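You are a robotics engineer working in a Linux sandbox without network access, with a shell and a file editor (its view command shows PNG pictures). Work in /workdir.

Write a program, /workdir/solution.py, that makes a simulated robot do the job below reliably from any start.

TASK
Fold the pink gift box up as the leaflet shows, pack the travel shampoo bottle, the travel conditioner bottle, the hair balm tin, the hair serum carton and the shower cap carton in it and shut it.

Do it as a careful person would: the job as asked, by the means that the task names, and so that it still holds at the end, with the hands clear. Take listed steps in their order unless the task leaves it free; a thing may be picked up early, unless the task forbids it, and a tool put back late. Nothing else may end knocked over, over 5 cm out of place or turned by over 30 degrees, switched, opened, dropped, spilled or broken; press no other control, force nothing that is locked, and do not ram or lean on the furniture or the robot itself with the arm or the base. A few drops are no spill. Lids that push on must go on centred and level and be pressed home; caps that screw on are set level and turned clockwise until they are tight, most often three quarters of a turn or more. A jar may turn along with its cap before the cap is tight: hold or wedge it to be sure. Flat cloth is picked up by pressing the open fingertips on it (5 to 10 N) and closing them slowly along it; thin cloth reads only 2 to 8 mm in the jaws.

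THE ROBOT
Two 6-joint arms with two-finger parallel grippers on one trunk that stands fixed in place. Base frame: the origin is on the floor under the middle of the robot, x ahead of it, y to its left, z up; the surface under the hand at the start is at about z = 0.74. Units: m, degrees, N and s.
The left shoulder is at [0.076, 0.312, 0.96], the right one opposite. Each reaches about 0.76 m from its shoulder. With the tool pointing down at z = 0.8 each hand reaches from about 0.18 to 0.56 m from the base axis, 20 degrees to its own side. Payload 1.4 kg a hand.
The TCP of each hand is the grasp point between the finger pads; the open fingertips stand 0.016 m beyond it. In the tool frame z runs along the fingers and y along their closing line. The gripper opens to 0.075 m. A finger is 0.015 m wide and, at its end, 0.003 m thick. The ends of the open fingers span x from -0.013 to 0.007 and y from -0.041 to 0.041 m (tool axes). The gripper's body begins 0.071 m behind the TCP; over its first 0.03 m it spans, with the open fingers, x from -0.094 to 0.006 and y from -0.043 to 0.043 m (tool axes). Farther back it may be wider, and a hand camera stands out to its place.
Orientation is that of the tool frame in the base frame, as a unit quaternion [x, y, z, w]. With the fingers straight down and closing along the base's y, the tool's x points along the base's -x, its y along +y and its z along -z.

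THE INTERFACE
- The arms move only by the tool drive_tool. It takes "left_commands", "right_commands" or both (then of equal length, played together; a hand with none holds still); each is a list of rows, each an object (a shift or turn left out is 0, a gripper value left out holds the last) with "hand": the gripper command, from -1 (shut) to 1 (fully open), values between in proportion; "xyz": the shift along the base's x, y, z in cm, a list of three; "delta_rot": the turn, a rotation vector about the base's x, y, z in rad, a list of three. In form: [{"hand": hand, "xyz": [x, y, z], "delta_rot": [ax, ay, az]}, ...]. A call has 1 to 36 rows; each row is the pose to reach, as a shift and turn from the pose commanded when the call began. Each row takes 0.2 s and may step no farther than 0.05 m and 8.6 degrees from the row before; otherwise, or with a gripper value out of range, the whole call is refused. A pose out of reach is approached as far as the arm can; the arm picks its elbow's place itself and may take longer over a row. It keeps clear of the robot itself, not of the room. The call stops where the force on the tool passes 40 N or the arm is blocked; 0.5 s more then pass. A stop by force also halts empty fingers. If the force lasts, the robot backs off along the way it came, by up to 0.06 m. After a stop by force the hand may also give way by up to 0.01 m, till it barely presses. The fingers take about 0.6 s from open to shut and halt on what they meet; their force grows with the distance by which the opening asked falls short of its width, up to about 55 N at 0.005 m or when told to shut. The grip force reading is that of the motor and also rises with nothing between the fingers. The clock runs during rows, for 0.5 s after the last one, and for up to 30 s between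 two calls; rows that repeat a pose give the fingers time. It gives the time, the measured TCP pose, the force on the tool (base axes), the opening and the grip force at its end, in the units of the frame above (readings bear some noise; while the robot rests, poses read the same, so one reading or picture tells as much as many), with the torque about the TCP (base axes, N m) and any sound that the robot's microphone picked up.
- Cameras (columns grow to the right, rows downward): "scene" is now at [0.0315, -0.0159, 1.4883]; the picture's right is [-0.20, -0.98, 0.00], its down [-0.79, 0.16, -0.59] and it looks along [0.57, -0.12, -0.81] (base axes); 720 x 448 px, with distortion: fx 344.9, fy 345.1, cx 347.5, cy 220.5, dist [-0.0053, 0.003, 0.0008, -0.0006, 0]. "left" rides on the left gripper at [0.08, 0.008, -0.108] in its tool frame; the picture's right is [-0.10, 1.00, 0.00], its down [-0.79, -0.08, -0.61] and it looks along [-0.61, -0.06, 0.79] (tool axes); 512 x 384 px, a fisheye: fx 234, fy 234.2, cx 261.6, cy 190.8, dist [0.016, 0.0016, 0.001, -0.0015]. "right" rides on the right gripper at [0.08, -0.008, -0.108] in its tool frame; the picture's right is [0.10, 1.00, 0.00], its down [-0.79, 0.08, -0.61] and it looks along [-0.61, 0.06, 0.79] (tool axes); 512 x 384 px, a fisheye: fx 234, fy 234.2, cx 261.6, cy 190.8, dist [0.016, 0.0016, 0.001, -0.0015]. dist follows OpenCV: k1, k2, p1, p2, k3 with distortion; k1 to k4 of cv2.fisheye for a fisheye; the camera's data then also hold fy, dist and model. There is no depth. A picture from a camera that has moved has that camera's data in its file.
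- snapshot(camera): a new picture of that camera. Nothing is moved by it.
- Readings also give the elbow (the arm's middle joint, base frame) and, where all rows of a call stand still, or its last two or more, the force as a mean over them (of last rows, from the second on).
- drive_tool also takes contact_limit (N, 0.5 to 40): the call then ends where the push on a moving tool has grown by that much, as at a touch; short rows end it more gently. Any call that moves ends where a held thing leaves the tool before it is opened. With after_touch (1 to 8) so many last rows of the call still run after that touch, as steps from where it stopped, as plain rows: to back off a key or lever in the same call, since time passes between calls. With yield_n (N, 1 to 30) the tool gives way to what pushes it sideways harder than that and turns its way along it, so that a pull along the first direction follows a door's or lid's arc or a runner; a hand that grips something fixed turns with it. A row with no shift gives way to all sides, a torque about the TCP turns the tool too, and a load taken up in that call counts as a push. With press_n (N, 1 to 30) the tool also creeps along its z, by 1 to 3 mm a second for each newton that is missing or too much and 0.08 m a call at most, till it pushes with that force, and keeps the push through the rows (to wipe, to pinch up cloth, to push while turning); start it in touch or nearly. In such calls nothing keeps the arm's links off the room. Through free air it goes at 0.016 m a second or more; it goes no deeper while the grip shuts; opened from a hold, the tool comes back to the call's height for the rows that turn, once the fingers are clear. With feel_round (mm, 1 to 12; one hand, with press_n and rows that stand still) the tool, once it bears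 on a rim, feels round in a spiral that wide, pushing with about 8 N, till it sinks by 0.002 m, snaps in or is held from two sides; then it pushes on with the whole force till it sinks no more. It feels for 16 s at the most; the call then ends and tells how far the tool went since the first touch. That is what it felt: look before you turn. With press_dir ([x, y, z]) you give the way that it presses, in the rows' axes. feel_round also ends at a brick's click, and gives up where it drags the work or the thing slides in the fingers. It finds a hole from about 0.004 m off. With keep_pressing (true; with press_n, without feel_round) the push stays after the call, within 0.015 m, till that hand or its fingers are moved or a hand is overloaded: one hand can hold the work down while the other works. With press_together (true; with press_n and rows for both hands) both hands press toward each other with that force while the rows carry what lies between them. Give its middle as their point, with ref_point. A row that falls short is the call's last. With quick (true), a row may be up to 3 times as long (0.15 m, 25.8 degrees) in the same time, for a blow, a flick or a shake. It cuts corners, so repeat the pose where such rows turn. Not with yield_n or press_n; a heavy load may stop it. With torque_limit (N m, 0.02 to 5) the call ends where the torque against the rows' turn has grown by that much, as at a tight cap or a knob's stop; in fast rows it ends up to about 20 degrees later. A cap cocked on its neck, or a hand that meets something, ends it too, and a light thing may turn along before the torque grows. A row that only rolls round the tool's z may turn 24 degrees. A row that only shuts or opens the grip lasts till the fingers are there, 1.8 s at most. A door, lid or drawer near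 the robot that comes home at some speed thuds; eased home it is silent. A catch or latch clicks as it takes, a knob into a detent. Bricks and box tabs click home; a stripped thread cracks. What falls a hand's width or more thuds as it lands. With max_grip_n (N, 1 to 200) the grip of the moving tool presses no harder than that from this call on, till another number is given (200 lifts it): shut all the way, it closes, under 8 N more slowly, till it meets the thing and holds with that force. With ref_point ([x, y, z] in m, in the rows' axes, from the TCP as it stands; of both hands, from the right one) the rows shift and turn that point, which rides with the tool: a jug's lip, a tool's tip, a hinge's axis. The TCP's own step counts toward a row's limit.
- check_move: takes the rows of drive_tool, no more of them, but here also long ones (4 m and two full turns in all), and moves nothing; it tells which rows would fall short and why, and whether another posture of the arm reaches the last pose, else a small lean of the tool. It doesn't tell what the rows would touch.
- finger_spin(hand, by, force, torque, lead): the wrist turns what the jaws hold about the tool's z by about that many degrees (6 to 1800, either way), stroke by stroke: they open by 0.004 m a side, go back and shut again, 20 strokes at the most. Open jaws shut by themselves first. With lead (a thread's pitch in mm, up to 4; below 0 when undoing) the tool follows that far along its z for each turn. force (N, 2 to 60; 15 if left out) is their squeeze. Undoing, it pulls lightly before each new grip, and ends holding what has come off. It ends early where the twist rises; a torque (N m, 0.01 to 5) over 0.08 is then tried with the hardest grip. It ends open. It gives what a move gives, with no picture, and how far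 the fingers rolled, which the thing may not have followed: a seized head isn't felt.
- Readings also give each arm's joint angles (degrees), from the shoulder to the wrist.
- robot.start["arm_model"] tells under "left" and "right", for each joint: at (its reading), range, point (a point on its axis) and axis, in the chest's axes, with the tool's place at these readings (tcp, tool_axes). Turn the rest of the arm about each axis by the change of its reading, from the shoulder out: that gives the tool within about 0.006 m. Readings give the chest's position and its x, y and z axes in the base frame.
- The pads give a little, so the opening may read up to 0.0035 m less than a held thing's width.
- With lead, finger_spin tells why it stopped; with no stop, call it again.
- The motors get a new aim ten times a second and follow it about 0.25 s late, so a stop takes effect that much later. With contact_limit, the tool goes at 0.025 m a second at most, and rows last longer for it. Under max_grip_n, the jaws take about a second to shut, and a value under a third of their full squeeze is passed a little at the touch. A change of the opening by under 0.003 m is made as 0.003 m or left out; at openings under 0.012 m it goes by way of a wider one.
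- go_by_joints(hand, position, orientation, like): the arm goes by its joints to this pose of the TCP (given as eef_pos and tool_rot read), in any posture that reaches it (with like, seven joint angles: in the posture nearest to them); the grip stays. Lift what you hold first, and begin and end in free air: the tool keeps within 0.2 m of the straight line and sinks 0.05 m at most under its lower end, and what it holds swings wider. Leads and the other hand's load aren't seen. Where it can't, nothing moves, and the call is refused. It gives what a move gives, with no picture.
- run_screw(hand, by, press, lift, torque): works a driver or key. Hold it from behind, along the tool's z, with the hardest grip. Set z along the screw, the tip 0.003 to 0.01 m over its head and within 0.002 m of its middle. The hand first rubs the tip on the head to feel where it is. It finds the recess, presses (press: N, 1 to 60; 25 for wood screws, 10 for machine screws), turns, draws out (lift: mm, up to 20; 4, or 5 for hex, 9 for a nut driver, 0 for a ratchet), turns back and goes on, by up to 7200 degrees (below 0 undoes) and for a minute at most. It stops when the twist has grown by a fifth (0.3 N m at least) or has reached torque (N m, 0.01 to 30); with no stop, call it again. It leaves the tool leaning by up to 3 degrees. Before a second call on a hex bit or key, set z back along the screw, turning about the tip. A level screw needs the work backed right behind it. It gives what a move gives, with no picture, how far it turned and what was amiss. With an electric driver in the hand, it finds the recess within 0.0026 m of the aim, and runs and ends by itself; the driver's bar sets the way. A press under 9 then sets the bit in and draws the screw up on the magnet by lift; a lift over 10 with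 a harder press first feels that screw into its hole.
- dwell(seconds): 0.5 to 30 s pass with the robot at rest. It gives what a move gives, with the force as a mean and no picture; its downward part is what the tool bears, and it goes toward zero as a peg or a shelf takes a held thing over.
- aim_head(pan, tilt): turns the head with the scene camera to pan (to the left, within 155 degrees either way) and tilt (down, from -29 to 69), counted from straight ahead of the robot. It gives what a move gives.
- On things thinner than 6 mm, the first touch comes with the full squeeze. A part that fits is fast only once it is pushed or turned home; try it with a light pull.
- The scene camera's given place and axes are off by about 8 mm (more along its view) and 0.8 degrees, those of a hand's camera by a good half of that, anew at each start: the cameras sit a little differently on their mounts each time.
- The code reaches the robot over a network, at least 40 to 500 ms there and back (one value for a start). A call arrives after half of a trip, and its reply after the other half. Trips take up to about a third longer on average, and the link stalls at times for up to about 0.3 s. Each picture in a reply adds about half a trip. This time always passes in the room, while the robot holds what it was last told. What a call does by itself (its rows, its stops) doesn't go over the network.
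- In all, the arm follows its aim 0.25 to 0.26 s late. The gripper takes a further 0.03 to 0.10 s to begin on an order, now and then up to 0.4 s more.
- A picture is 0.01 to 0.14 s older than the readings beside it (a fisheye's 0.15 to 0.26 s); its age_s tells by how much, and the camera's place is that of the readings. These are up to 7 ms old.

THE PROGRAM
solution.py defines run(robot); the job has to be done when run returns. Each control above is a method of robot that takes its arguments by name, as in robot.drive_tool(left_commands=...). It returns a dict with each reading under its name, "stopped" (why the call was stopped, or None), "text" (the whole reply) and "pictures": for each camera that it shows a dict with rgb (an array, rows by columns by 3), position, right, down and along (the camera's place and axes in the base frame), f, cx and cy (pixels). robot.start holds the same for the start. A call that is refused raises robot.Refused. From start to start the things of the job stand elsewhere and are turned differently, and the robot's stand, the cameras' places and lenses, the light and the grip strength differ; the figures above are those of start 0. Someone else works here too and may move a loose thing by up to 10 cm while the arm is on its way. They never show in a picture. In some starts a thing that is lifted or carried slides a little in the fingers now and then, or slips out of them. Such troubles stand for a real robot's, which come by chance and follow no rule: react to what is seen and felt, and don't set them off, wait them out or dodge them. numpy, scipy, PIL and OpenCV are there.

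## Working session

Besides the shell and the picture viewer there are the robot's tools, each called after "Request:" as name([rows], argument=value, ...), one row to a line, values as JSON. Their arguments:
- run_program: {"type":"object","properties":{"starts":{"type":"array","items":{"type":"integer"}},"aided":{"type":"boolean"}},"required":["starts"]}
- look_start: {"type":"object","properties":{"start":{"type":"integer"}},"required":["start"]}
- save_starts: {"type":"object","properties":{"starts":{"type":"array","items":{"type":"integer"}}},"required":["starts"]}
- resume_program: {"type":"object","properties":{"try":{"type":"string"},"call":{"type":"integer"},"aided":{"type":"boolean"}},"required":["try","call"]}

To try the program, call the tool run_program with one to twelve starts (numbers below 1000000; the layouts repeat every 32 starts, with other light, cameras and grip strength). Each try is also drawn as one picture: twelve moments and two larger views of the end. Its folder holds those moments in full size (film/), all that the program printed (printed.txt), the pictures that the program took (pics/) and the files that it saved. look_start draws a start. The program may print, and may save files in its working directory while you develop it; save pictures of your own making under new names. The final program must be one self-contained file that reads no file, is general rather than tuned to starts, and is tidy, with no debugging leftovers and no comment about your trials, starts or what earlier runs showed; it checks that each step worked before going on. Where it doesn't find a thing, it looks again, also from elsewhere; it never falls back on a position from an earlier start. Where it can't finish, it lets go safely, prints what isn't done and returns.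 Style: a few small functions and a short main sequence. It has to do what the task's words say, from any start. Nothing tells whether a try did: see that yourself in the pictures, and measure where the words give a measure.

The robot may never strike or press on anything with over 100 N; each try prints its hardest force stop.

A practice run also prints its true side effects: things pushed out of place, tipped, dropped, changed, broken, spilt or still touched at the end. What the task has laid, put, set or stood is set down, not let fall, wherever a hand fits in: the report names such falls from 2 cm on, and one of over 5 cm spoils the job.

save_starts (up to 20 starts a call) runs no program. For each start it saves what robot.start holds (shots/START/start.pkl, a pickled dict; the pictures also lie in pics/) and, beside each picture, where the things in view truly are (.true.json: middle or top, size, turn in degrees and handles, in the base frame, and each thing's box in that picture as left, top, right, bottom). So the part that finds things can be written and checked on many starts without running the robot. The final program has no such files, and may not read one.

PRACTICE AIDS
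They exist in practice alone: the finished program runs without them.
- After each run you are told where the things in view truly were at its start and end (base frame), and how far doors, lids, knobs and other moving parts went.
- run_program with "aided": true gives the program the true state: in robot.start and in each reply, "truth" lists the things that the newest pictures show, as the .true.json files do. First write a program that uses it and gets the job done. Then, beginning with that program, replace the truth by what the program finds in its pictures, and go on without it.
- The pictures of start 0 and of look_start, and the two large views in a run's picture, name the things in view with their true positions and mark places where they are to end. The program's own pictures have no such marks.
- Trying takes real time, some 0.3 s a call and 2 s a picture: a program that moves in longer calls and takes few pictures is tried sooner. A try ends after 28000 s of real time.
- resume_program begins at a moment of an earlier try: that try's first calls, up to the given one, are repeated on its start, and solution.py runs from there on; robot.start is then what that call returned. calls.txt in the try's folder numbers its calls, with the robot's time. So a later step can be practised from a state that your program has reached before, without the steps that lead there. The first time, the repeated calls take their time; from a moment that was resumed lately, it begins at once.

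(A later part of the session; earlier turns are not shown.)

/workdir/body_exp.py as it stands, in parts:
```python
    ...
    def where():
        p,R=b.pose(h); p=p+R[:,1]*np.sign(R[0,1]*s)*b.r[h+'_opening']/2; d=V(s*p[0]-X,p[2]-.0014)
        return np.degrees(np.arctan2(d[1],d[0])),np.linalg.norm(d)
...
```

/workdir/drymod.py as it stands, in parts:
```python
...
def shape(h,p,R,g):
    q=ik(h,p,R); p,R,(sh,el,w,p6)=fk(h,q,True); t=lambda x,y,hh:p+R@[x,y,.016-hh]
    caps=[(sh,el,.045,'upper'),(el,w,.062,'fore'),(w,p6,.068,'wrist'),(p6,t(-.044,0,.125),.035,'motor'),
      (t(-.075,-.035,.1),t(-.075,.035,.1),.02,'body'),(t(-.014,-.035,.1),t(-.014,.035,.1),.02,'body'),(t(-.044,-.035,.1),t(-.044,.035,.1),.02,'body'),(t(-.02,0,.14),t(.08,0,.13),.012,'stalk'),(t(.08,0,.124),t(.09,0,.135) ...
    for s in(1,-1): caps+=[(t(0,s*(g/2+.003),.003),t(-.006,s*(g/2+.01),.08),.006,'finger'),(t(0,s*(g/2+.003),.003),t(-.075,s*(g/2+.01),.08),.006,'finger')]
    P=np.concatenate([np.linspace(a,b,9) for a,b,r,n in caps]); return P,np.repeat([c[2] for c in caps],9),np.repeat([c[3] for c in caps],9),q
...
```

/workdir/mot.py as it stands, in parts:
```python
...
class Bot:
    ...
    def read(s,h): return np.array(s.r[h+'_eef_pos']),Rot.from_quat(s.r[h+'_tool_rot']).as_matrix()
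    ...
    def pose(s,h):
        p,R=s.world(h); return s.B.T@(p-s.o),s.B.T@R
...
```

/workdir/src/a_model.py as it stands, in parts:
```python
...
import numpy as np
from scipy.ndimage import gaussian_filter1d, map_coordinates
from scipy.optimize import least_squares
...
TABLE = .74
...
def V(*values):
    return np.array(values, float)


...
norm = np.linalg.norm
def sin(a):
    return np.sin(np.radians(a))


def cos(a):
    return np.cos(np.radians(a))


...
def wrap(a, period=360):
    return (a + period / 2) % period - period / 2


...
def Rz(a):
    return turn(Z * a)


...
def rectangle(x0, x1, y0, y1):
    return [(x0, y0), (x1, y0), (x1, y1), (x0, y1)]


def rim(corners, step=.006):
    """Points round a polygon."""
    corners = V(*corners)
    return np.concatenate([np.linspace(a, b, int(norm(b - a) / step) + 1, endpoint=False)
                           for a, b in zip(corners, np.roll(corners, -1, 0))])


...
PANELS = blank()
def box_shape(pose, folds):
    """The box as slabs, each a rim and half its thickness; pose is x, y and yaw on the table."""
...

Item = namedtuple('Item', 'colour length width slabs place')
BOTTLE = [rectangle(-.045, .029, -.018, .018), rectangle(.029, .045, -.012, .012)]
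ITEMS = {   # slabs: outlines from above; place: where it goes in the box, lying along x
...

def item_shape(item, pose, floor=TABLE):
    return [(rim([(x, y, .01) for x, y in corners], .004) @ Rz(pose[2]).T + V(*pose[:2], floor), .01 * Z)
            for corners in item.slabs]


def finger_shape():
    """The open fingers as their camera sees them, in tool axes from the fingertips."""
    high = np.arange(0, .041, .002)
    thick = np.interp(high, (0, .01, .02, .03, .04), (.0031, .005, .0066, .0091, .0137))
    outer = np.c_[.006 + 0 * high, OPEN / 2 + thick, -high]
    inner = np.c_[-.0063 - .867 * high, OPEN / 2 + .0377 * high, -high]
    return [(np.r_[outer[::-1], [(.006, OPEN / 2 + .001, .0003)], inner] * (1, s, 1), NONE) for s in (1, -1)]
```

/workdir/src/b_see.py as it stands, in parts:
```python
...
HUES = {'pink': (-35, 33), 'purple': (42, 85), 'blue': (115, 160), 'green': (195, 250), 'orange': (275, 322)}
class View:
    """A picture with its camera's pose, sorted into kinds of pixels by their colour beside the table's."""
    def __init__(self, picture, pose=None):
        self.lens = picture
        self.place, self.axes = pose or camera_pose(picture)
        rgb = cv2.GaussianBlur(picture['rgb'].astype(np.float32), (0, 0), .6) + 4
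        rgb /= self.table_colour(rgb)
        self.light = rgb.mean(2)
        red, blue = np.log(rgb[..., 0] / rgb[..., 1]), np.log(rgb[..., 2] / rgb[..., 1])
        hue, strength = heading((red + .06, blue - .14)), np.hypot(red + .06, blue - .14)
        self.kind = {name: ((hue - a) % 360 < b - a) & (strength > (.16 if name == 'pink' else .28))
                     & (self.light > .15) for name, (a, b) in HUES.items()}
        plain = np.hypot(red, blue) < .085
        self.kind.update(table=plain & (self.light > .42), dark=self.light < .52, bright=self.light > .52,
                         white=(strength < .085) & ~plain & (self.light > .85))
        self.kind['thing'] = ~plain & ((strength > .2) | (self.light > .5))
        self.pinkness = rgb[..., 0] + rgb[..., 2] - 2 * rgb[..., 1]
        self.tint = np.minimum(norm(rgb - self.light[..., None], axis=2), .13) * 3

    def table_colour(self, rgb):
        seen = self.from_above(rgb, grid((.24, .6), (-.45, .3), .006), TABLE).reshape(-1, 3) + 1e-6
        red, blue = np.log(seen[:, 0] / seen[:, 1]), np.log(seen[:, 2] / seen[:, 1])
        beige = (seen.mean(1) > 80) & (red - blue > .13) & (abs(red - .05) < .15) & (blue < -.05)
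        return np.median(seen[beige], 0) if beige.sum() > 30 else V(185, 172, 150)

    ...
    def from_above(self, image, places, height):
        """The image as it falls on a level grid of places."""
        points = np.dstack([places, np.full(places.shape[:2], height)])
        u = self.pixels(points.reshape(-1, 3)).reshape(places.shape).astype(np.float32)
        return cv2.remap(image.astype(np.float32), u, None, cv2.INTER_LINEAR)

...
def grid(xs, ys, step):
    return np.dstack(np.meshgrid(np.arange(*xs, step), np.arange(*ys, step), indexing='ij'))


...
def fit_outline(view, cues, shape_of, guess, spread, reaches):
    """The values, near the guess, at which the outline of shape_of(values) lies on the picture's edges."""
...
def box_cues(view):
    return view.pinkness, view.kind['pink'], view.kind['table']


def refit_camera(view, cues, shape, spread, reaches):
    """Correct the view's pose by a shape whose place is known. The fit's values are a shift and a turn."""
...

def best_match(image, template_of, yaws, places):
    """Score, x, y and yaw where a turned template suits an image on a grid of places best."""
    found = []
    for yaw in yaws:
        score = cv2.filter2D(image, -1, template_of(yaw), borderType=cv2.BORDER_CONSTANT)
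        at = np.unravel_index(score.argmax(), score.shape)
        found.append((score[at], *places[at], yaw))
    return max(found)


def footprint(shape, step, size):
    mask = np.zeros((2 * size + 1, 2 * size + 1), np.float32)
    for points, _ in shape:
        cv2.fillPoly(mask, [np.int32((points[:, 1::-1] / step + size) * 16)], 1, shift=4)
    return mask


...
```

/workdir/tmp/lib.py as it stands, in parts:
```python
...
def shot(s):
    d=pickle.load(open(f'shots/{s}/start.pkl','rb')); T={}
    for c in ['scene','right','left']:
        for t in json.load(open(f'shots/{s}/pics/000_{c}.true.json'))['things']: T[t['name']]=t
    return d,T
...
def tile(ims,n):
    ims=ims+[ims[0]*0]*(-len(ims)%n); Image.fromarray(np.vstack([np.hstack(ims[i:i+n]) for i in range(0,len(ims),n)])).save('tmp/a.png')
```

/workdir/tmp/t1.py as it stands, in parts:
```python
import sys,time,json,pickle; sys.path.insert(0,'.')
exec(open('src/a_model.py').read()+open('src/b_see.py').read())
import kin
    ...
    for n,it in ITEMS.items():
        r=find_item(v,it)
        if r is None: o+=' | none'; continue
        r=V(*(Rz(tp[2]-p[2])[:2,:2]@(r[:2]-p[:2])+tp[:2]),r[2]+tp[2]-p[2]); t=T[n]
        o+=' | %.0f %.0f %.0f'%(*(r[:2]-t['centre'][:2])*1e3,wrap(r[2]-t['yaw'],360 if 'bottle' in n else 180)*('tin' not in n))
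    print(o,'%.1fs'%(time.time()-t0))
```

View /workdir/tmp/a.png

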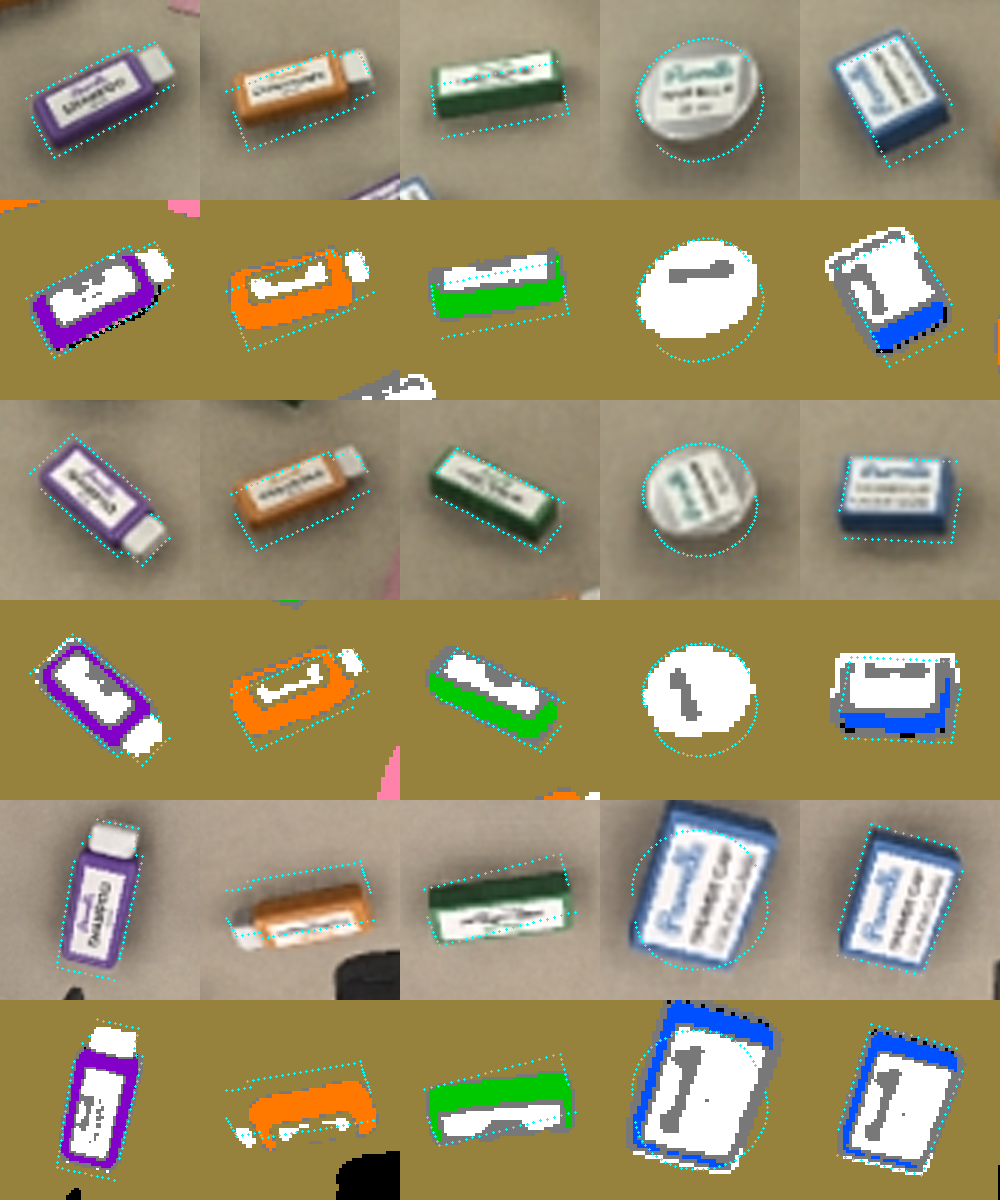

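```bash
cd /workdir; python3 - <<'E'
s=open('src/b_see.py').read()
i=s.index("def footprint(")
s=s[:i]+'''def footprint(outlines, step, size, sweep=(0, 0)):
    """A template of these outlines, drawn out to both sides by the sweep."""
    mask = np.zeros((2 * size + 1, 2 * size + 1), np.float32)
    for points, shift in itertools.product(outlines, np.outer((-1, 0, 1), sweep)):
        cv2.fillPoly(mask, [np.int32(((points[:, :2] + shift)[:, ::-1] / step + size) * 16)], 1, shift=4)
    return mask


def find_blank(view):
    """The flat blank's pose, or None."""
    places = grid((.1, .8), (-.75, .3), .006)
    image = view.from_above(view.kind['pink'] * 1. - view.kind['table'], places, TABLE)
    rims = [panel[3] for panel in PANELS.values()]
    score, *pose = best_match(image, lambda yaw: footprint([r @ Rz(yaw).T for r in rims], .006, 60),
                              range(-180, 180, 4), places)
    fit = fit_outline(view, box_cues(view), lambda v: box_shape(v, {}), pose, (.02, .02, 5), (10, 5, 3, 3))
    return fit.values if score > 800 and fit.count > 30 else None


def spot_item(view, item, places, height):
    """The place where an item most likely lies, or None."""
    if item.colour != 'white':
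        score = cv2.GaussianBlur(view.from_above(view.kind[item.colour], places, height), (0, 0), 5) - .02
    else:
        white, ground, tinted = [view.from_above(image, places, height) for image in (
            view.kind['white'], view.kind['table'] | view.kind['pink'], view.kind['tinted'])]
        disc, ring, wide = [cv2.circle(np.zeros((29, 29)), (14, 14), r, 1, -1) for r in (7, 11, 14)]
        score = (cv2.filter2D(white - ground, -1, disc / disc.sum()) - 6 * cv2.blur(tinted, (23, 23))
                 + cv2.filter2D(ground - white, -1, (wide - ring) / (wide - ring).sum()) - .6)
    return places[np.unravel_index(score.argmax(), score.shape)] if score.max() > 0 else None


def find_item(view, item, xs=(.2, .8), ys=(-.3, .55)):
    """An item's x, y and yaw within these bounds, or None."""
    low = .008 if item.colour == 'white' else 0          # the tin's lower half mirrors the table
    height = TABLE + .01 + low / 2
    spot = spot_item(view, item, grid(xs, ys, .003), height)
    if spot is None:
        return None
    places = spot + grid((-.09, .09), (-.09, .09), .0015)
    foreign = sum(view.kind[k] for k in ('table', *HUES) if k != item.colour) > 0
    image = view.from_above(np.where(foreign, -1, view.kind['thing']), places, height)
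    image[norm(places - spot, axis=2) > item.length * .8] = -1
    sweep = (view.place[:2] - spot) / (view.place[2] - height) * (.01 - low / 2)

    def template(yaw):
        return footprint([V(*slab) @ Rz(yaw)[:2, :2].T for slab in item.slabs], .0015, 44, sweep)

    score, *pose = best_match(image, template, range(-180, 180, 3), places)
    return V(*pose) if score > .5 * template(pose[2]).sum() else None


'''
s=s.replace("""        self.kind['thing'] = ~plain & ((strength > .2) | (self.light > .5))
""","""        self.kind['thing'] = ~plain & ((strength > .2) | (self.light > .5))
        self.kind['tinted'] = self.kind['thing'] & (strength > .15) & (hue > 42) & (hue < 160)
""").replace("""        self.tint = np.minimum(norm(rgb - self.light[..., None], axis=2), .13) * 3
""","")
open('src/b_see.py','w').write(s)
s=open('src/a_model.py').read()
i=s.index("def item_shape("); j=s.index("def finger_shape")
s=s[:i]+s[j:]
s=s.replace("rectangle(-.045, .029, -.018, .018), rectangle(.029, .045, -.012, .012)","rectangle(-.045, .028, -.018, .018), rectangle(.028, .045, -.011, .011)")
open('src/a_model.py','w').write(s)
E
cat >> tmp/lib.py <<'E'
def item_shape(item, pose, floor=TABLE):
    return [(rim([(x, y, .01) for x, y in corners], .004) @ Rz(pose[2]).T + V(*pose[:2], floor), .01 * Z) for corners in item.slabs]
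E
python3 tmp/t1.py
```

```text
2.7755575615628914e-14 0.0010346912422249943 0.0010346912422249943 [-0. -0.  0.  0.  0. -0.]
0 [ 13.1 -11.6   0. ] n109 | -6 -0 -1 | -2 -2 -3 | -8 -2 1 | -4 -1 0 | -5 -1 4 3.0s
1 [-3.8 -7.5  0.7] n213 | -1 -1 -1 | none | -15 1 -2 | 2 0 0 | -3 1 -1 3.0s
2 [ 4.5  2.2 -0.4] n204 | 1 1 0 | 4 2 -3 | -4 1 1 | 3 1 -0 | none 3.1s
3 [11.2 -4.3  0.5] n218 | 0 2 -0 | -0 2 2 | 2 -1 1 | 478 341 -0 | -7 1 -84 3.1s
4 [10.   6.8 -0.4] n196 | -4 -0 0 | none | -3 -0 1 | -4 0 -0 | -6 0 -2 3.1s
5 [-8.9  1.1  0.6] n222 | -3 -2 0 | -1 -2 -1 | -8 -1 0 | none | -14 -4 -74 3.4s
6 [-14.5  -3.1  -0.5] n227 | -0 1 3 | none | -10 -8 7 | none | -12 -2 -82 3.5s
7 [-6.7 -6.8 -0.2] n152 | 0 2 -2 | none | 2 -0 0 | 3 4 -0 | -3 3 -4 3.3s
8 [ 2.5  2.2 -0.5] n181 | -1 1 -2 | none | -1 0 1 | -0 3 -0 | -5 -4 75 3.2s
9 [-7.3 13.  -0. ] n125 | -17 -1 -176 | none | none | 1 2 0 | none 2.7s
10 [-2.6  5.4  0. ] n191 | -4 0 -0 | -4 2 -0 | -5 1 3 | -6 -1 0 | -15 -1 77 3.1s
11 [ 1.7 -6.8  1.2] n184 | 3 -1 -1 | none | -4 -2 -0 | none | -4 -6 8 3.1s
12 [-10.1  -1.1   0.6] n209 | -0 -0 -2 | none | -0 0 -5 | 223 -295 0 | -2 3 -4 3.2s
13 [13.1 -8.4  0.6] n223 | -1 -0 1 | none | -6 3 2 | none | -9 -6 82 3.0s
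14 [-6.5 -8.7 -0.2] n168 | -7 -3 1 | -0 -3 -2 | -10 -2 -3 | 150 -287 -0 | -14 2 -83 2.8s
15 [10.   4.5 -0.3] n94 | -1 4 1 | none | -4 2 0 | -4 2 -0 | -12 -0 81 2.8s
16 [ 3.5 -6.2  0.1] n124 | -3 -4 -1 | none | -2 -3 1 | -1 -0 0 | none 2.8s
17 [15.2 -6.4  0.3] n206 | 0 0 1 | none | -5 -2 -2 | 3 2 0 | -0 2 1 3.2s
18 [11.1 16.2  1.1] n166 | 2 -1 -3 | none | -6 -0 -6 | none | 0 -2 5 3.4s
19 [1.7 0.6 0.6] n207 | -1 -0 0 | none | -3 1 -2 | -1 1 0 | -13 -0 -68 3.2s
20 [ 4.  -2.6 -0.4] n141 | -2 -4 -1 | none | -5 -5 -1 | none | -5 -2 3 3.3s
21 [ 1.2 14.1 -0.1] n221 | -1 -0 -2 | none | -2 3 -2 | 0 1 -0 | -9 -6 6 3.3s
22 [ 5.4 17.  -1. ] n203 | 2 6 1 | none | -4 -1 -0 | none | -11 0 82 3.4s
23 [  1.7 -22.8  -0.6] n93 | -15 12 176 | none | -3 12 -1 | 0 11 -0 | -3 11 2 3.2s
24 [-12.4  11.6   0. ] n175 | 1 2 -0 | none | 1 1 -0 | 3 1 -0 | 0 -15 8 3.1s
25 [-4.8 18.3  0. ] n166 | 3 2 -1 | none | -1 -0 -0 | none | -9 -2 90 3.2s
26 [ 1.6 13.8  0.3] n197 | 2 4 -0 | none | -0 1 -0 | none | -7 4 -71 3.4s
27 [3.1 5.3 0.4] n221 | 0 0 2 | none | -3 2 -1 | 2 1 0 | -10 5 -87 3.4s
28 [ 0.7 -6.3  0.5] n230 | 4 -0 -1 | none | 1 -4 4 | 105 157 -0 | -1 -2 -6 3.2s
29 [-4.2  5.9 -0.4] n220 | -17 5 176 | none | -1 1 -2 | -1 3 -0 | -2 -0 4 3.2s
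30 [ 9.9 -2.3 -0.4] n207 | -15 5 179 | none | -1 -0 1 | 0 -1 0 | -10 -4 72 3.2s
31 [-1.4 -2.1 -0.8] n153 | -3 -2 -0 | none | -2 -0 -1 | -2 -1 -0 | -6 -2 -0 3.2s
```

```bash
cd /workdir; python3 - <<'E'
s=open('src/b_see.py').read()
s=s.replace("""        self.kind['thing'] = ~plain & ((strength > .2) | (self.light > .5))
        self.kind['tinted'] = self.kind['thing'] & (strength > .15) & (hue > 42) & (hue < 160)
""","""        tint = norm(rgb - self.light[..., None], axis=2)
        self.kind['thing'] = (tint > np.clip(.4 * cv2.dilate(tint, np.ones((5, 5))), .05, .1)) & (
            (strength > .2) | (self.light > .5))
""")
i=s.index("def spot_item("); 
s=s[:i]+'''def spot_item(view, item, places, height):
    """The place where an item most likely lies, or None."""
    if item.colour != 'white':
        score = cv2.GaussianBlur(view.from_above(view.kind[item.colour], places, height), (0, 0), 5) - .02
    else:
        white, ground, blue = [view.from_above(image, places, height) for image in (
            view.kind['white'], view.kind['table'] | view.kind['pink'], view.kind['blue'])]
        disc, ring, wide = [cv2.circle(np.zeros((33, 33)), (16, 16), r, 1, -1) for r in (7, 12, 16)]
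        score = np.minimum(cv2.filter2D(white, -1, disc / disc.sum()),
                           cv2.filter2D(ground - white, -1, (wide - ring) / (wide - ring).sum()) + .4)
        score -= .6 + 10 * cv2.blur(blue, (21, 21))
    return places[np.unravel_index(score.argmax(), score.shape)] if score.max() > 0 else None


def find_item(view, item, xs=(.2, .8), ys=(-.3, .55)):
    """An item's x, y and yaw within these bounds, or None."""
    low = .008 if item.colour == 'white' else 0          # the tin's lower half mirrors the table
    height = TABLE + .01 + low / 2
    spot = spot_item(view, item, grid(xs, ys, .003), height)
    if spot is None:
        return None
    places = spot + grid((-.09, .09), (-.09, .09), .0015)
    foreign = view.from_above(sum(view.kind[k] for k in HUES if k != item.colour), places, height)
    foreign = cv2.dilate(cv2.erode(foreign, np.ones((5, 5))), np.ones((9, 9))) > .5
    body = (view.from_above(view.kind['thing'], places, height) > .5) & ~foreign
    body &= norm(places - spot, axis=2) < item.length * .8
    image = np.float32(binary_fill_holes(binary_closing(body, np.ones((5, 5))))) * 2 - 1
    sweep = (view.place[:2] - spot) / (view.place[2] - height) * (.01 - low / 2)

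    def template(yaw):
        return footprint([V(*slab) @ Rz(yaw)[:2, :2].T for slab in item.slabs], .0015, 44, sweep)

    score, *pose = best_match(image, template, range(-180, 180, 3), places)
    return V(*pose) if score > .5 * template(pose[2]).sum() else None


'''
open('src/b_see.py','w').write(s)
E
sed -i 's/from scipy.ndimage import gaussian/from scipy.ndimage import binary_closing, binary_fill_holes, gaussian/' src/a_model.py; python3 tmp/t1.py
```

```text
1.1102230246251565e-13 0.0010346912422249943 0.0010346912422249943 [ 0. -0.  0. -0. -0.  0.]
0 [ 13.1 -11.6   0. ] n109 | -4 -0 2 | -2 -2 3 | -7 -2 -2 | -6 -3 -0 | -3 -1 1 3.4s
1 [-3.8 -7.5  0.7] n213 | 1 -1 -1 | -0 -2 0 | none | 216 115 0 | 0 1 -1 3.2s
2 [ 4.5  2.2 -0.4] n204 | 4 1 0 | 4 2 -3 | none | 5 1 -0 | none 3.3s
3 [11.2 -4.3  0.5] n218 | 2 2 3 | 1 2 2 | 2 -1 1 | 463 335 -0 | none 3.1s
4 [10.   6.8 -0.4] n196 | -4 -0 0 | -3 2 2 | -3 -0 1 | 285 -238 -0 | -6 2 -2 3.3s
5 [-8.9  1.1  0.6] n222 | -3 -1 -6 | -1 -2 -1 | -7 0 -3 | -173 -47 -0 | none 3.3s
6 [-14.5  -3.1  -0.5] n227 | -2 -1 0 | -2 -0 -2 | none | -1 2 0 | -12 3 -82 2.9s
7 [-6.7 -6.8 -0.2] n152 | 2 2 -2 | 6 3 -1 | 2 -0 0 | 318 395 -0 | -2 3 -4 3.1s
8 [ 2.5  2.2 -0.5] n181 | 2 1 4 | 0 0 -1 | 1 2 -2 | -0 1 -0 | -0 -3 -0 3.4s
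9 [-7.3 13.  -0. ] n125 | 4 3 1 | -4 5 -1 | none | -170 254 0 | none 2.7s
10 [-2.6  5.4  0. ] n191 | -4 0 -0 | -3 1 -0 | -5 2 -0 | 215 -226 0 | none 3.3s
11 [ 1.7 -6.8  1.2] n184 | 1 0 -1 | 3 -2 -0 | -1 -2 -0 | 3 -2 -0 | -1 -6 -1 3.2s
12 [-10.1  -1.1   0.6] n209 | 3 -2 -2 | 1 1 -2 | 1 0 -2 | 220 -294 0 | -1 2 -10 3.4s
13 [13.1 -8.4  0.6] n223 | 2 1 -2 | 1 -2 0 | -3 2 -1 | 180 -61 -0 | -9 -5 82 3.4s
14 [-6.5 -8.7 -0.2] n168 | none | -0 -2 1 | -11 -2 0 | 148 -281 -0 | none 3.1s
15 [10.   4.5 -0.3] n94 | 0 4 1 | -4 4 0 | -4 2 0 | 342 234 0 | none 3.4s
16 [ 3.5 -6.2  0.1] n124 | 0 -2 2 | 0 0 -0 | -2 -1 1 | 1 -0 0 | none 2.6s
17 [15.2 -6.4  0.3] n206 | 1 -1 4 | none | none | 5 1 0 | 1 2 -2 3.2s
18 [11.1 16.2  1.1] n166 | 2 -1 -3 | 9 0 2 | none | 225 -433 0 | 2 -0 5 3.4s
19 [1.7 0.6 0.6] n207 | -1 -0 0 | -1 1 2 | -3 -0 1 | 243 -419 0 | -13 -0 -68 3.4s
20 [ 4.  -2.6 -0.4] n141 | -1 -3 -4 | -2 -2 0 | -5 -6 2 | -0 -2 0 | -5 -2 3 3.2s
21 [ 1.2 14.1 -0.1] n221 | 5 1 -2 | 1 -2 -1 | -2 3 -2 | 0 1 -0 | -4 -3 6 3.3s
22 [ 5.4 17.  -1. ] n203 | 4 5 4 | none | -3 -1 3 | 169 -107 0 | none 3.6s
23 [  1.7 -22.8  -0.6] n93 | 6 10 2 | none | -1 11 2 | 0 11 -0 | -1 12 2 3.3s
24 [-12.4  11.6   0. ] n175 | 3 0 -3 | 2 1 -0 | 1 1 -0 | 3 1 -0 | none 3.2s
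25 [-4.8 18.3  0. ] n166 | 1 2 2 | 2 1 1 | 1 1 -0 | none | none 2.9s
26 [ 1.6 13.8  0.3] n197 | 2 3 -3 | 0 1 1 | 1 -0 -0 | 1 2 -0 | none 2.9s
27 [3.1 5.3 0.4] n221 | 2 2 2 | -1 -2 1 | -1 2 -1 | 162 31 0 | none 3.4s
28 [ 0.7 -6.3  0.5] n230 | 2 -0 -1 | none | none | 102 151 -0 | 2 -1 -6 3.3s
29 [-4.2  5.9 -0.4] n220 | 3 1 2 | -2 0 -2 | 0 1 -2 | none | -2 -0 -2 3.2s
30 [ 9.9 -2.3 -0.4] n207 | -13 3 -175 | -3 -3 0 | -1 -2 1 | 0 -1 -0 | -6 -4 3 3.1s
31 [-1.4 -2.1 -0.8] n153 | -2 -2 -0 | -3 -2 1 | -2 -0 -1 | 297 -226 -0 | -5 -2 -0 3.3s
```

```bash
cd /workdir; cat > tmp/t3.py <<'E'
from lib import *
np.set_printoptions(precision=2)
acc={n:[] for n in ITEMS}; g=grid((-.06,.06),(-.04,.04),.001)
for s in range(32):
    d,T=shot(s); v=View(d['pictures']['scene']); b=T['pink gift box']; tp=V(*b['centre'][:2],wrap(b['yaw']-180)); p=find_blank(v)
    refit_camera(v,box_cues(v),box_shape(p,{}),(.008,.8),(4,3,2))
    rgb=v.lens['rgb'].astype(np.float32)+4; rgb/=v.table_colour(rgb)
    for n in ITEMS:
        t=T[n]; P=(g@Rz(t['yaw'])[:2,:2].T+t['centre'][:2]-tp[:2])@Rz(p[2]-tp[2])[:2,:2].T+p[:2]; acc[n].append(v.from_above(rgb,P,TABLE+.02))
ims=[]
for n in ITEMS:
    m=np.median(acc[n],0); ims.append(cv2.resize(np.uint8(np.clip(m*150,0,255)),None,fx=3,fy=3)); F=np.dstack([m[...,0]-m[...,1],m[...,2]-m[...,1],m.mean(2)])
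    print(n); 
    for k in range(3): print(F[50:56,10:71:3,k].mean(0))
tile(ims,5)
E
python3 tmp/t3.py
```

```text
travel shampoo bottle
[ 0.    0.    0.02  0.06  0.08  0.06  0.01 -0.04 -0.06 -0.05 -0.04 -0.04 -0.02 -0.01  0.02  0.05  0.05  0.02  0.01 -0.    0.  ]
[ 0.01  0.05  0.13  0.21  0.27  0.33  0.29  0.24  0.18  0.14  0.19  0.24  0.28  0.32  0.32  0.26  0.18  0.06  0.01  0.01 -0.  ]
[0.74 0.71 0.69 0.69 0.72 0.81 1.07 1.24 1.23 1.   1.12 1.25 1.24 1.33 1.12 0.8  0.78 0.78 0.79 0.82 0.84]
travel conditioner bottle
[ 0.01  0.    0.04  0.12  0.14  0.19  0.12  0.01 -0.05 -0.06 -0.04  0.01  0.02  0.03  0.13  0.18  0.16  0.16  0.1   0.03  0.01]
[-0.01 -0.01 -0.01 -0.03 -0.08 -0.13 -0.06  0.06  0.1   0.1   0.1   0.05  0.02  0.02 -0.07 -0.16 -0.21 -0.17 -0.06 -0.02 -0.01]
[0.78 0.77 0.8  0.78 0.82 0.91 1.09 1.23 1.23 1.14 1.13 1.27 1.28 1.32 1.1  0.88 0.77 0.69 0.67 0.67 0.7 ]
hair serum carton
[ 0.   -0.01 -0.01 -0.01 -0.05 -0.09 -0.12 -0.13 -0.11 -0.09 -0.1  -0.15 -0.15 -0.17 -0.09 -0.15 -0.02  0.   -0.    0.    0.01]
[-0.02 -0.02 -0.02 -0.01 -0.03 -0.04  0.01  0.11  0.12  0.12  0.12  0.1   0.09  0.04 -0.02 -0.07 -0.03 -0.02 -0.02 -0.02 -0.02]
[0.78 0.75 0.67 0.63 0.62 0.71 0.94 1.22 1.23 1.14 1.21 1.26 1.25 1.15 0.89 0.71 0.71 0.74 0.77 0.81 0.85]
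hair balm tin
[-0.01 -0.01 -0.04 -0.04 -0.06 -0.07 -0.08 -0.08 -0.08 -0.09 -0.1  -0.13 -0.18 -0.17 -0.14 -0.09 -0.05 -0.03 -0.03 -0.02 -0.  ]
[0.   0.03 0.07 0.09 0.11 0.14 0.15 0.16 0.17 0.13 0.14 0.17 0.14 0.15 0.16 0.15 0.11 0.07 0.05 0.03 0.01]
[0.87 0.89 0.98 1.03 1.04 1.22 1.32 1.31 1.32 1.17 1.24 1.32 1.21 1.22 1.32 1.27 1.03 0.98 0.96 0.85 0.77]
shower cap carton
[-0.   -0.01 -0.05 -0.07 -0.11 -0.09 -0.09 -0.09 -0.07 -0.07 -0.09 -0.12 -0.13 -0.15 -0.13 -0.14 -0.13 -0.11 -0.1  -0.07 -0.01]
[0.   0.07 0.04 0.16 0.2  0.2  0.19 0.18 0.15 0.13 0.16 0.22 0.24 0.25 0.24 0.26 0.29 0.2  0.2  0.08 0.05]
[0.76 0.74 0.82 0.89 1.14 1.28 1.3  1.36 1.27 1.1  1.29 1.4  1.26 1.22 1.37 1.42 1.18 0.82 0.64 0.65 0.72]
```

View /workdir/tmp/a.png

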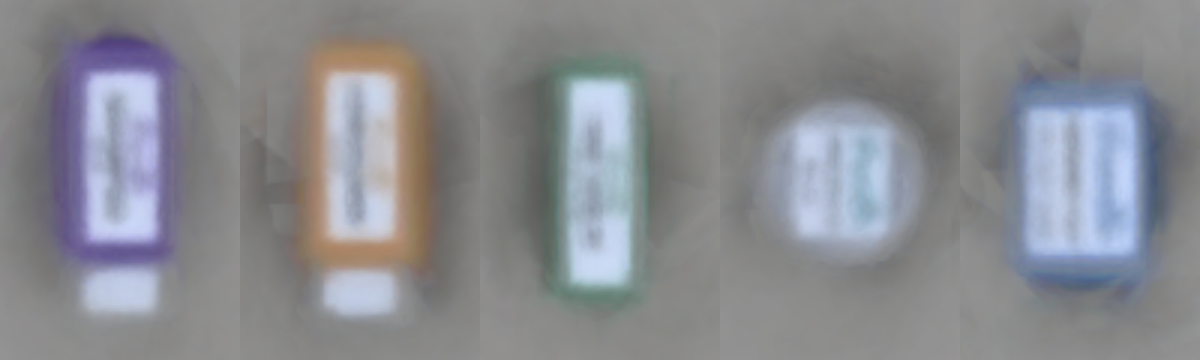

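```bash
cd /workdir; python3 - <<'E'
s=open('src/b_see.py').read()
i=s.index("        tint = norm("); j=s.index("        self.pinkness")
s=s[:i]+"        self.rgb = rgb\n"+s[j:]
i=s.index("def best_match(")
s=s[:i]+'''def paint(layers, places):
    """A template on a grid of places from (outline, colour) layers, on a ground of the first colour."""
    step = places[1, 0, 0] - places[0, 0, 0]
    image = np.zeros((*places.shape[:2], len(layers[0][1])), np.uint8) + np.uint8(layers[0][1])
    for corners, colour in layers[1:]:
        corners = (V(*corners)[:, :2] - places[0, 0])[:, ::-1] / step
        cv2.fillPoly(image, [np.int32(corners * 16)], colour, shift=4)
    return np.float32(image)


def best_match(view, image, height, centre, reach, step, template_of, yaws, method):
    """Score, x, y and yaw of the level template that suits the image best, within reach of the centre."""
    found = []
    for yaw in yaws:
        Q = Rz(yaw)[:2, :2]
        template, own = template_of(Q)
        places = grid(*[(own[0, 0, i] - reach, own[-1, -1, i] + reach) for i in (0, 1)], step)
        score = cv2.matchTemplate(view.from_above(image, places @ Q.T + centre, height), template, method)
        at = np.unravel_index(score.argmax(), score.shape)
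        found.append((score[at], *(centre + Q @ (places[at] - own[0, 0])), yaw))
    return max(found)


def find_blank(view):
    """The flat blank's pose, or None."""
    own = grid((-.15, .15), (-.35, .2), .008)
    template = paint([(None, (0,))] + [(panel[3], (1,)) for panel in PANELS.values()], own)
    score, *pose = best_match(view, view.kind['pink'] * 1. - view.kind['table'], TABLE, V(.45, -.15), .3, .008,
                              lambda Q: (template, own), range(-180, 180, 4), cv2.TM_CCORR)
    fit = fit_outline(view, box_cues(view), lambda v: box_shape(v, {}), pose, (.02, .02, 5), (10, 5, 3, 3))
    return fit.values if score > 450 and fit.count > 30 else None


def likely_spots(view, item, places):
    """Up to three places with much of an item's colour."""
    def blurred(kind, size):
        return cv2.GaussianBlur(view.from_above(view.kind[kind], places, TOP), (0, 0), size / .003)

    score = blurred(item.colour, .013) - .015
    if item.colour == 'white':
        score += blurred('table', .035) + blurred('pink', .035) - blurred('white', .035) - .8
        score -= 8 * sum(blurred(colour, .015) for colour in HUES if colour != 'pink')
    peaks = (score > 0) & (score == cv2.dilate(score, np.ones((25, 25))))
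    return places[peaks][np.argsort(-score[peaks])[:3]]


def match_item(view, item, spot):
    """Score, x, y and yaw of an item near this spot."""
    own = grid(*[(-size / 2 - .009, size / 2 + .01) for size in (item.length, item.width)], .0015)
    sides = (view.place[:2] - spot) / (view.place[2] - TABLE) * (.008 if item.colour == 'white' else .02)
    contrast = V((2, -2, 0), (0, -2, 2), (1 / 3, 1 / 3, 1 / 3)).T

    def template(Q):
        layers = [(V(*item.body) + k * sides @ Q, tuple(.7 * V(*item.paint))) for k in (1, .5)]
        layers += [(item.body, item.paint)] + [(corners, (120, 127, 143)) for corners in item.labels]
        return np.float32(cv2.GaussianBlur(paint([(None, (82, 82, 82))] + layers, own), (0, 0), 1) @ contrast), own

    image, best = np.float32(view.rgb @ contrast), (0, *spot, 0)
    for reach, turns in ((.04, np.arange(0, 360, 12)), (.008, np.arange(-10, 11, 2))):
        best = best_match(view, image, TOP, V(*best[1:3]), reach, .0015, template, best[3] + turns,
                          cv2.TM_CCOEFF_NORMED)
    return best


def find_item(view, item, xs=(.2, .8), ys=(-.3, .55)):
    """An item's x, y and yaw within these bounds, or None."""
    score, *pose = max([match_item(view, item, spot) for spot in likely_spots(view, item, grid(xs, ys, .003))],
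                       default=(0,))
    return V(*pose) if score > .6 else None


'''
open('src/b_see.py','w').write(s)
s=open('src/a_model.py').read()
i=s.index("Item = named"); j=s.index("def finger_shape")
s=s[:i]+'''def centred(length, width):
    return rectangle(-length / 2, length / 2, -width / 2, width / 2)


Item = namedtuple('Item', 'colour paint length width body labels place')
BOTTLE = (.09, .036, rectangle(-.045, .028, -.018, .018),
          [rectangle(-.036, .02, -.012, .012), rectangle(.03, .045, -.012, .012)])
TOP = TABLE + .02                               # of the items
ITEMS = {   # paint: colour in percent of the table's; place: where it goes in the box, lying along x
    'travel shampoo bottle': Item('purple', (70, 55, 105), *BOTTLE, (.028, -.044)),
    'travel conditioner bottle': Item('orange', (115, 88, 58), *BOTTLE, (.028, .001)),
    'hair serum carton': Item('green', (45, 70, 55), .078, .026, centred(.078, .026), [centred(.068, .019)],
                              (.035, .043)),
    'shower cap carton': Item('blue', (60, 80, 115), .06, .042, centred(.06, .042), [centred(.05, .036)],
                              (-.044, .036)),
    'hair balm tin': Item('white', (98, 104, 116), .051, .051,
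                          [(.0255 * cos(a), .0255 * sin(a)) for a in range(0, 360, 10)], [centred(.038, .032)],
                          (-.049, -.034))}


'''+s[j:]
s=s.replace("binary_closing, binary_fill_holes, ","")
open('src/a_model.py','w').write(s)
E
sed -i 's/for corners in item.slabs\]/for corners in [item.body]]/' tmp/lib.py
python3 - <<'E'
s=open('/workdir/tmp/t1.py').read()
s=s.replace("r=find_item(v,it)\n","M=sorted([match_item(v,it,q) for q in likely_spots(v,it,grid((.2,.8),(-.3,.55),.003))])[::-1]; r=V(*M[0][1:]) if M else None\n").replace("*('tin' not in n))","*('tin' not in n))+' ('+','.join('%.0f'%(m[0]*100) for m in M)+')'")
open('/workdir/tmp/t1.py','w').write(s)
E
python3 tmp/t1.py
```

```text
1.1188630228279524e-13 0.0010346912422249943 0.0010346912422249943 [-0.  -0.7 -0.1  0.   0.  -0. ]
0 [ 13.1 -11.6   0. ] n111 | -6 -1 -0 (83) | -4 -2 3 (87,25) | -3 0 1 (91) | -3 0 1 (87) | -6 -2 0 (89,23,23) 3.2s
1 [-3.8 -7.4  0.7] n212 | 1 1 0 (83) | 0 -1 1 (84) | 0 -1 0 (88) | -0 -0 0 (85) | -1 0 -0 (87,69,64) 2.9s
2 [ 4.5  2.2 -0.4] n204 | 2 0 -1 (86) | 1 1 -1 (89) | 3 -1 -2 (91) | 29 -24 51 (34) | 1 -0 0 (86,39,39) 2.8s
3 [11.2 -4.1  0.5] n218 | 0 1 -1 (86) | -1 -0 1 (89) | 3 -0 -0 (92) | -9 9 -88 (64) | 1 1 0 (89,59,35) 2.9s
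4 [10.   6.8 -0.4] n195 | -7 -3 1 (85) | -3 1 2 (87) | -1 1 0 (91) | -4 2 0 (87) | -6 -1 0 (89,61,53) 3.0s
5 [-8.9  1.1  0.6] n223 | -4 -1 2 (83) | -3 -2 1 (89) | -2 1 0 (91) | -5 -1 1 (79) | -185 -51 -0 (72,43,36) 3.0s
6 [-14.6  -3.1  -0.5] n227 | -4 -1 0 (91) | -4 1 2 (84) | -6 -1 0 (59) | -4 -1 0 (90) | -2 2 -0 (86,64,61) 2.9s
7 [-6.6 -6.9 -0.2] n153 | 1 0 -1 (81) | 2 1 1 (86) | 2 0 -1 (92) | 1 -0 0 (86) | 2 2 -0 (88,62,58) 2.7s
8 [ 2.5  2.3 -0.5] n181 | 1 1 -0 (82) | -1 0 2 (87,24) | 2 1 1 (90) | 2 1 -0 (87) | -0 2 0 (90,67,65) 2.6s
9 [-7.3 13.  -0. ] n126 | -1 2 0 (85) | -3 1 0 (90,36) | 1 -0 -20 (33) | none | -2 2 0 (90,38,28) 2.9s
10 [-2.6  5.3  0. ] n193 | -5 -1 -1 (82) | -5 -0 1 (87) | -4 1 1 (92) | -5 0 1 (87) | -7 -1 0 (87,71,62) 2.7s
11 [ 1.7 -6.8  1.2] n183 | -1 -0 1 (83) | 1 -1 1 (88,24) | -0 -2 1 (93) | -1 -2 -0 (88) | -1 -2 0 (88,61,38) 3.1s
12 [-10.1  -1.1   0.6] n209 | 0 -1 -1 (88) | 0 0 -1 (88) | 3 -1 -1 (94) | 2 -1 0 (85) | -232 -151 0 (48,36,36) 2.7s
13 [13.1 -8.5  0.6] n226 | -1 0 0 (83) | -1 -2 1 (86) | 0 -1 -1 (91) | -0 -3 -4 (87) | -1 -1 -0 (89,72,47) 2.9s
14 [-6.5 -8.7 -0.2] n170 | -4 -2 3 (44) | -2 -0 0 (87,35) | -1 -0 0 (89) | -2 -1 0 (83) | 85 -136 -0 (70,64,35) 3.2s
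15 [10.   4.5 -0.3] n95 | -5 4 -2 (81) | -6 3 0 (87,29,21) | -3 2 -1 (91) | -4 2 1 (86) | -4 3 0 (89,71,58) 3.5s
16 [ 3.5 -6.3  0.1] n125 | -2 -4 -2 (73) | -3 -2 -1 (85,23) | -2 -1 -0 (89) | none | -1 -0 0 (88,39,39) 3.0s
17 [15.2 -6.3  0.3] n206 | -0 -1 1 (83) | 0 -3 -4 (42) | 1 -2 -0 (87) | -0 -0 2 (87) | -0 -2 -0 (82,68,42) 2.6s
18 [11.1 16.2  1.1] n165 | 0 1 -1 (85) | 6 1 1 (86) | 4 -0 -1 (89) | 2 2 -0 (89) | 209 -224 -0 (62,61,43) 2.5s
19 [1.7 0.7 0.6] n208 | -2 -1 0 (84) | -2 0 -1 (87,30) | -3 -0 0 (90) | -4 1 0 (85) | -2 -0 0 (88,62,29) 3.3s
20 [ 4.  -2.8 -0.4] n141 | -4 -2 2 (81) | -2 -2 0 (88,27) | -3 -4 1 (91) | -3 -2 -1 (85) | -4 -3 -0 (89,53,35) 3.3s
21 [ 1.2 14.1 -0.1] n220 | 0 -0 0 (86) | -1 -1 2 (88,25) | 3 1 0 (92) | -2 -1 1 (88) | -2 1 0 (88,68,61) 3.3s
22 [ 5.3 17.1 -1. ] n203 | 1 2 0 (82) | 5 -50 72 (37,26,25) | -3 -2 1 (91) | 0 3 0 (86) | -1 2 0 (91,73,64) 3.0s
23 [  1.7 -22.8  -0.6] n92 | -0 10 -0 (84) | -4 11 4 (50,27) | -2 12 1 (94) | 1 13 2 (87) | -2 11 0 (91,51,35) 2.7s
24 [-12.4  11.6   0. ] n176 | -15 4 180 (78) | 2 -0 -1 (87) | 1 0 -1 (90) | 36 -30 85 (44) | 2 2 0 (90,43,43) 2.1s
25 [-4.8 18.2  0. ] n166 | -1 1 2 (81) | -1 0 2 (87) | 1 1 -1 (92) | -2 -2 -0 (88) | -0 1 -0 (85,73,33) 2.2s
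26 [ 1.6 13.7  0.3] n195 | -1 -0 -0 (80) | -0 1 1 (89) | 2 1 1 (92) | 0 -0 -2 (86) | 0 2 0 (88,61,57) 2.2s
27 [3.1 5.2 0.4] n221 | 0 2 2 (81) | -0 -1 1 (89) | 2 1 -0 (91) | 0 2 2 (85) | 0 -1 -0 (91,74,58) 2.2s
28 [ 0.7 -6.3  0.5] n228 | 1 1 0 (82) | 2 -1 -2 (82) | 1 -4 -1 (50) | 2 -1 -4 (88) | -149 -110 0 (71,60,37) 2.1s
29 [-4.3  5.9 -0.4] n221 | -2 1 1 (85) | -3 -1 0 (88) | -0 1 -1 (91) | 0 1 -1 (88) | -2 3 -0 (88,63,44) 2.9s
30 [10.  -2.3 -0.4] n207 | -3 -2 1 (74) | -3 -3 0 (83) | 0 -0 -1 (90) | -4 -2 0 (88) | -1 -2 0 (89,63,35) 2.9s
31 [-1.4 -2.1 -0.8] n153 | -2 -1 1 (81) | -3 -2 1 (90) | -3 -1 1 (92) | -5 -2 2 (89) | -4 -2 0 (89,67,65) 3.2s
```

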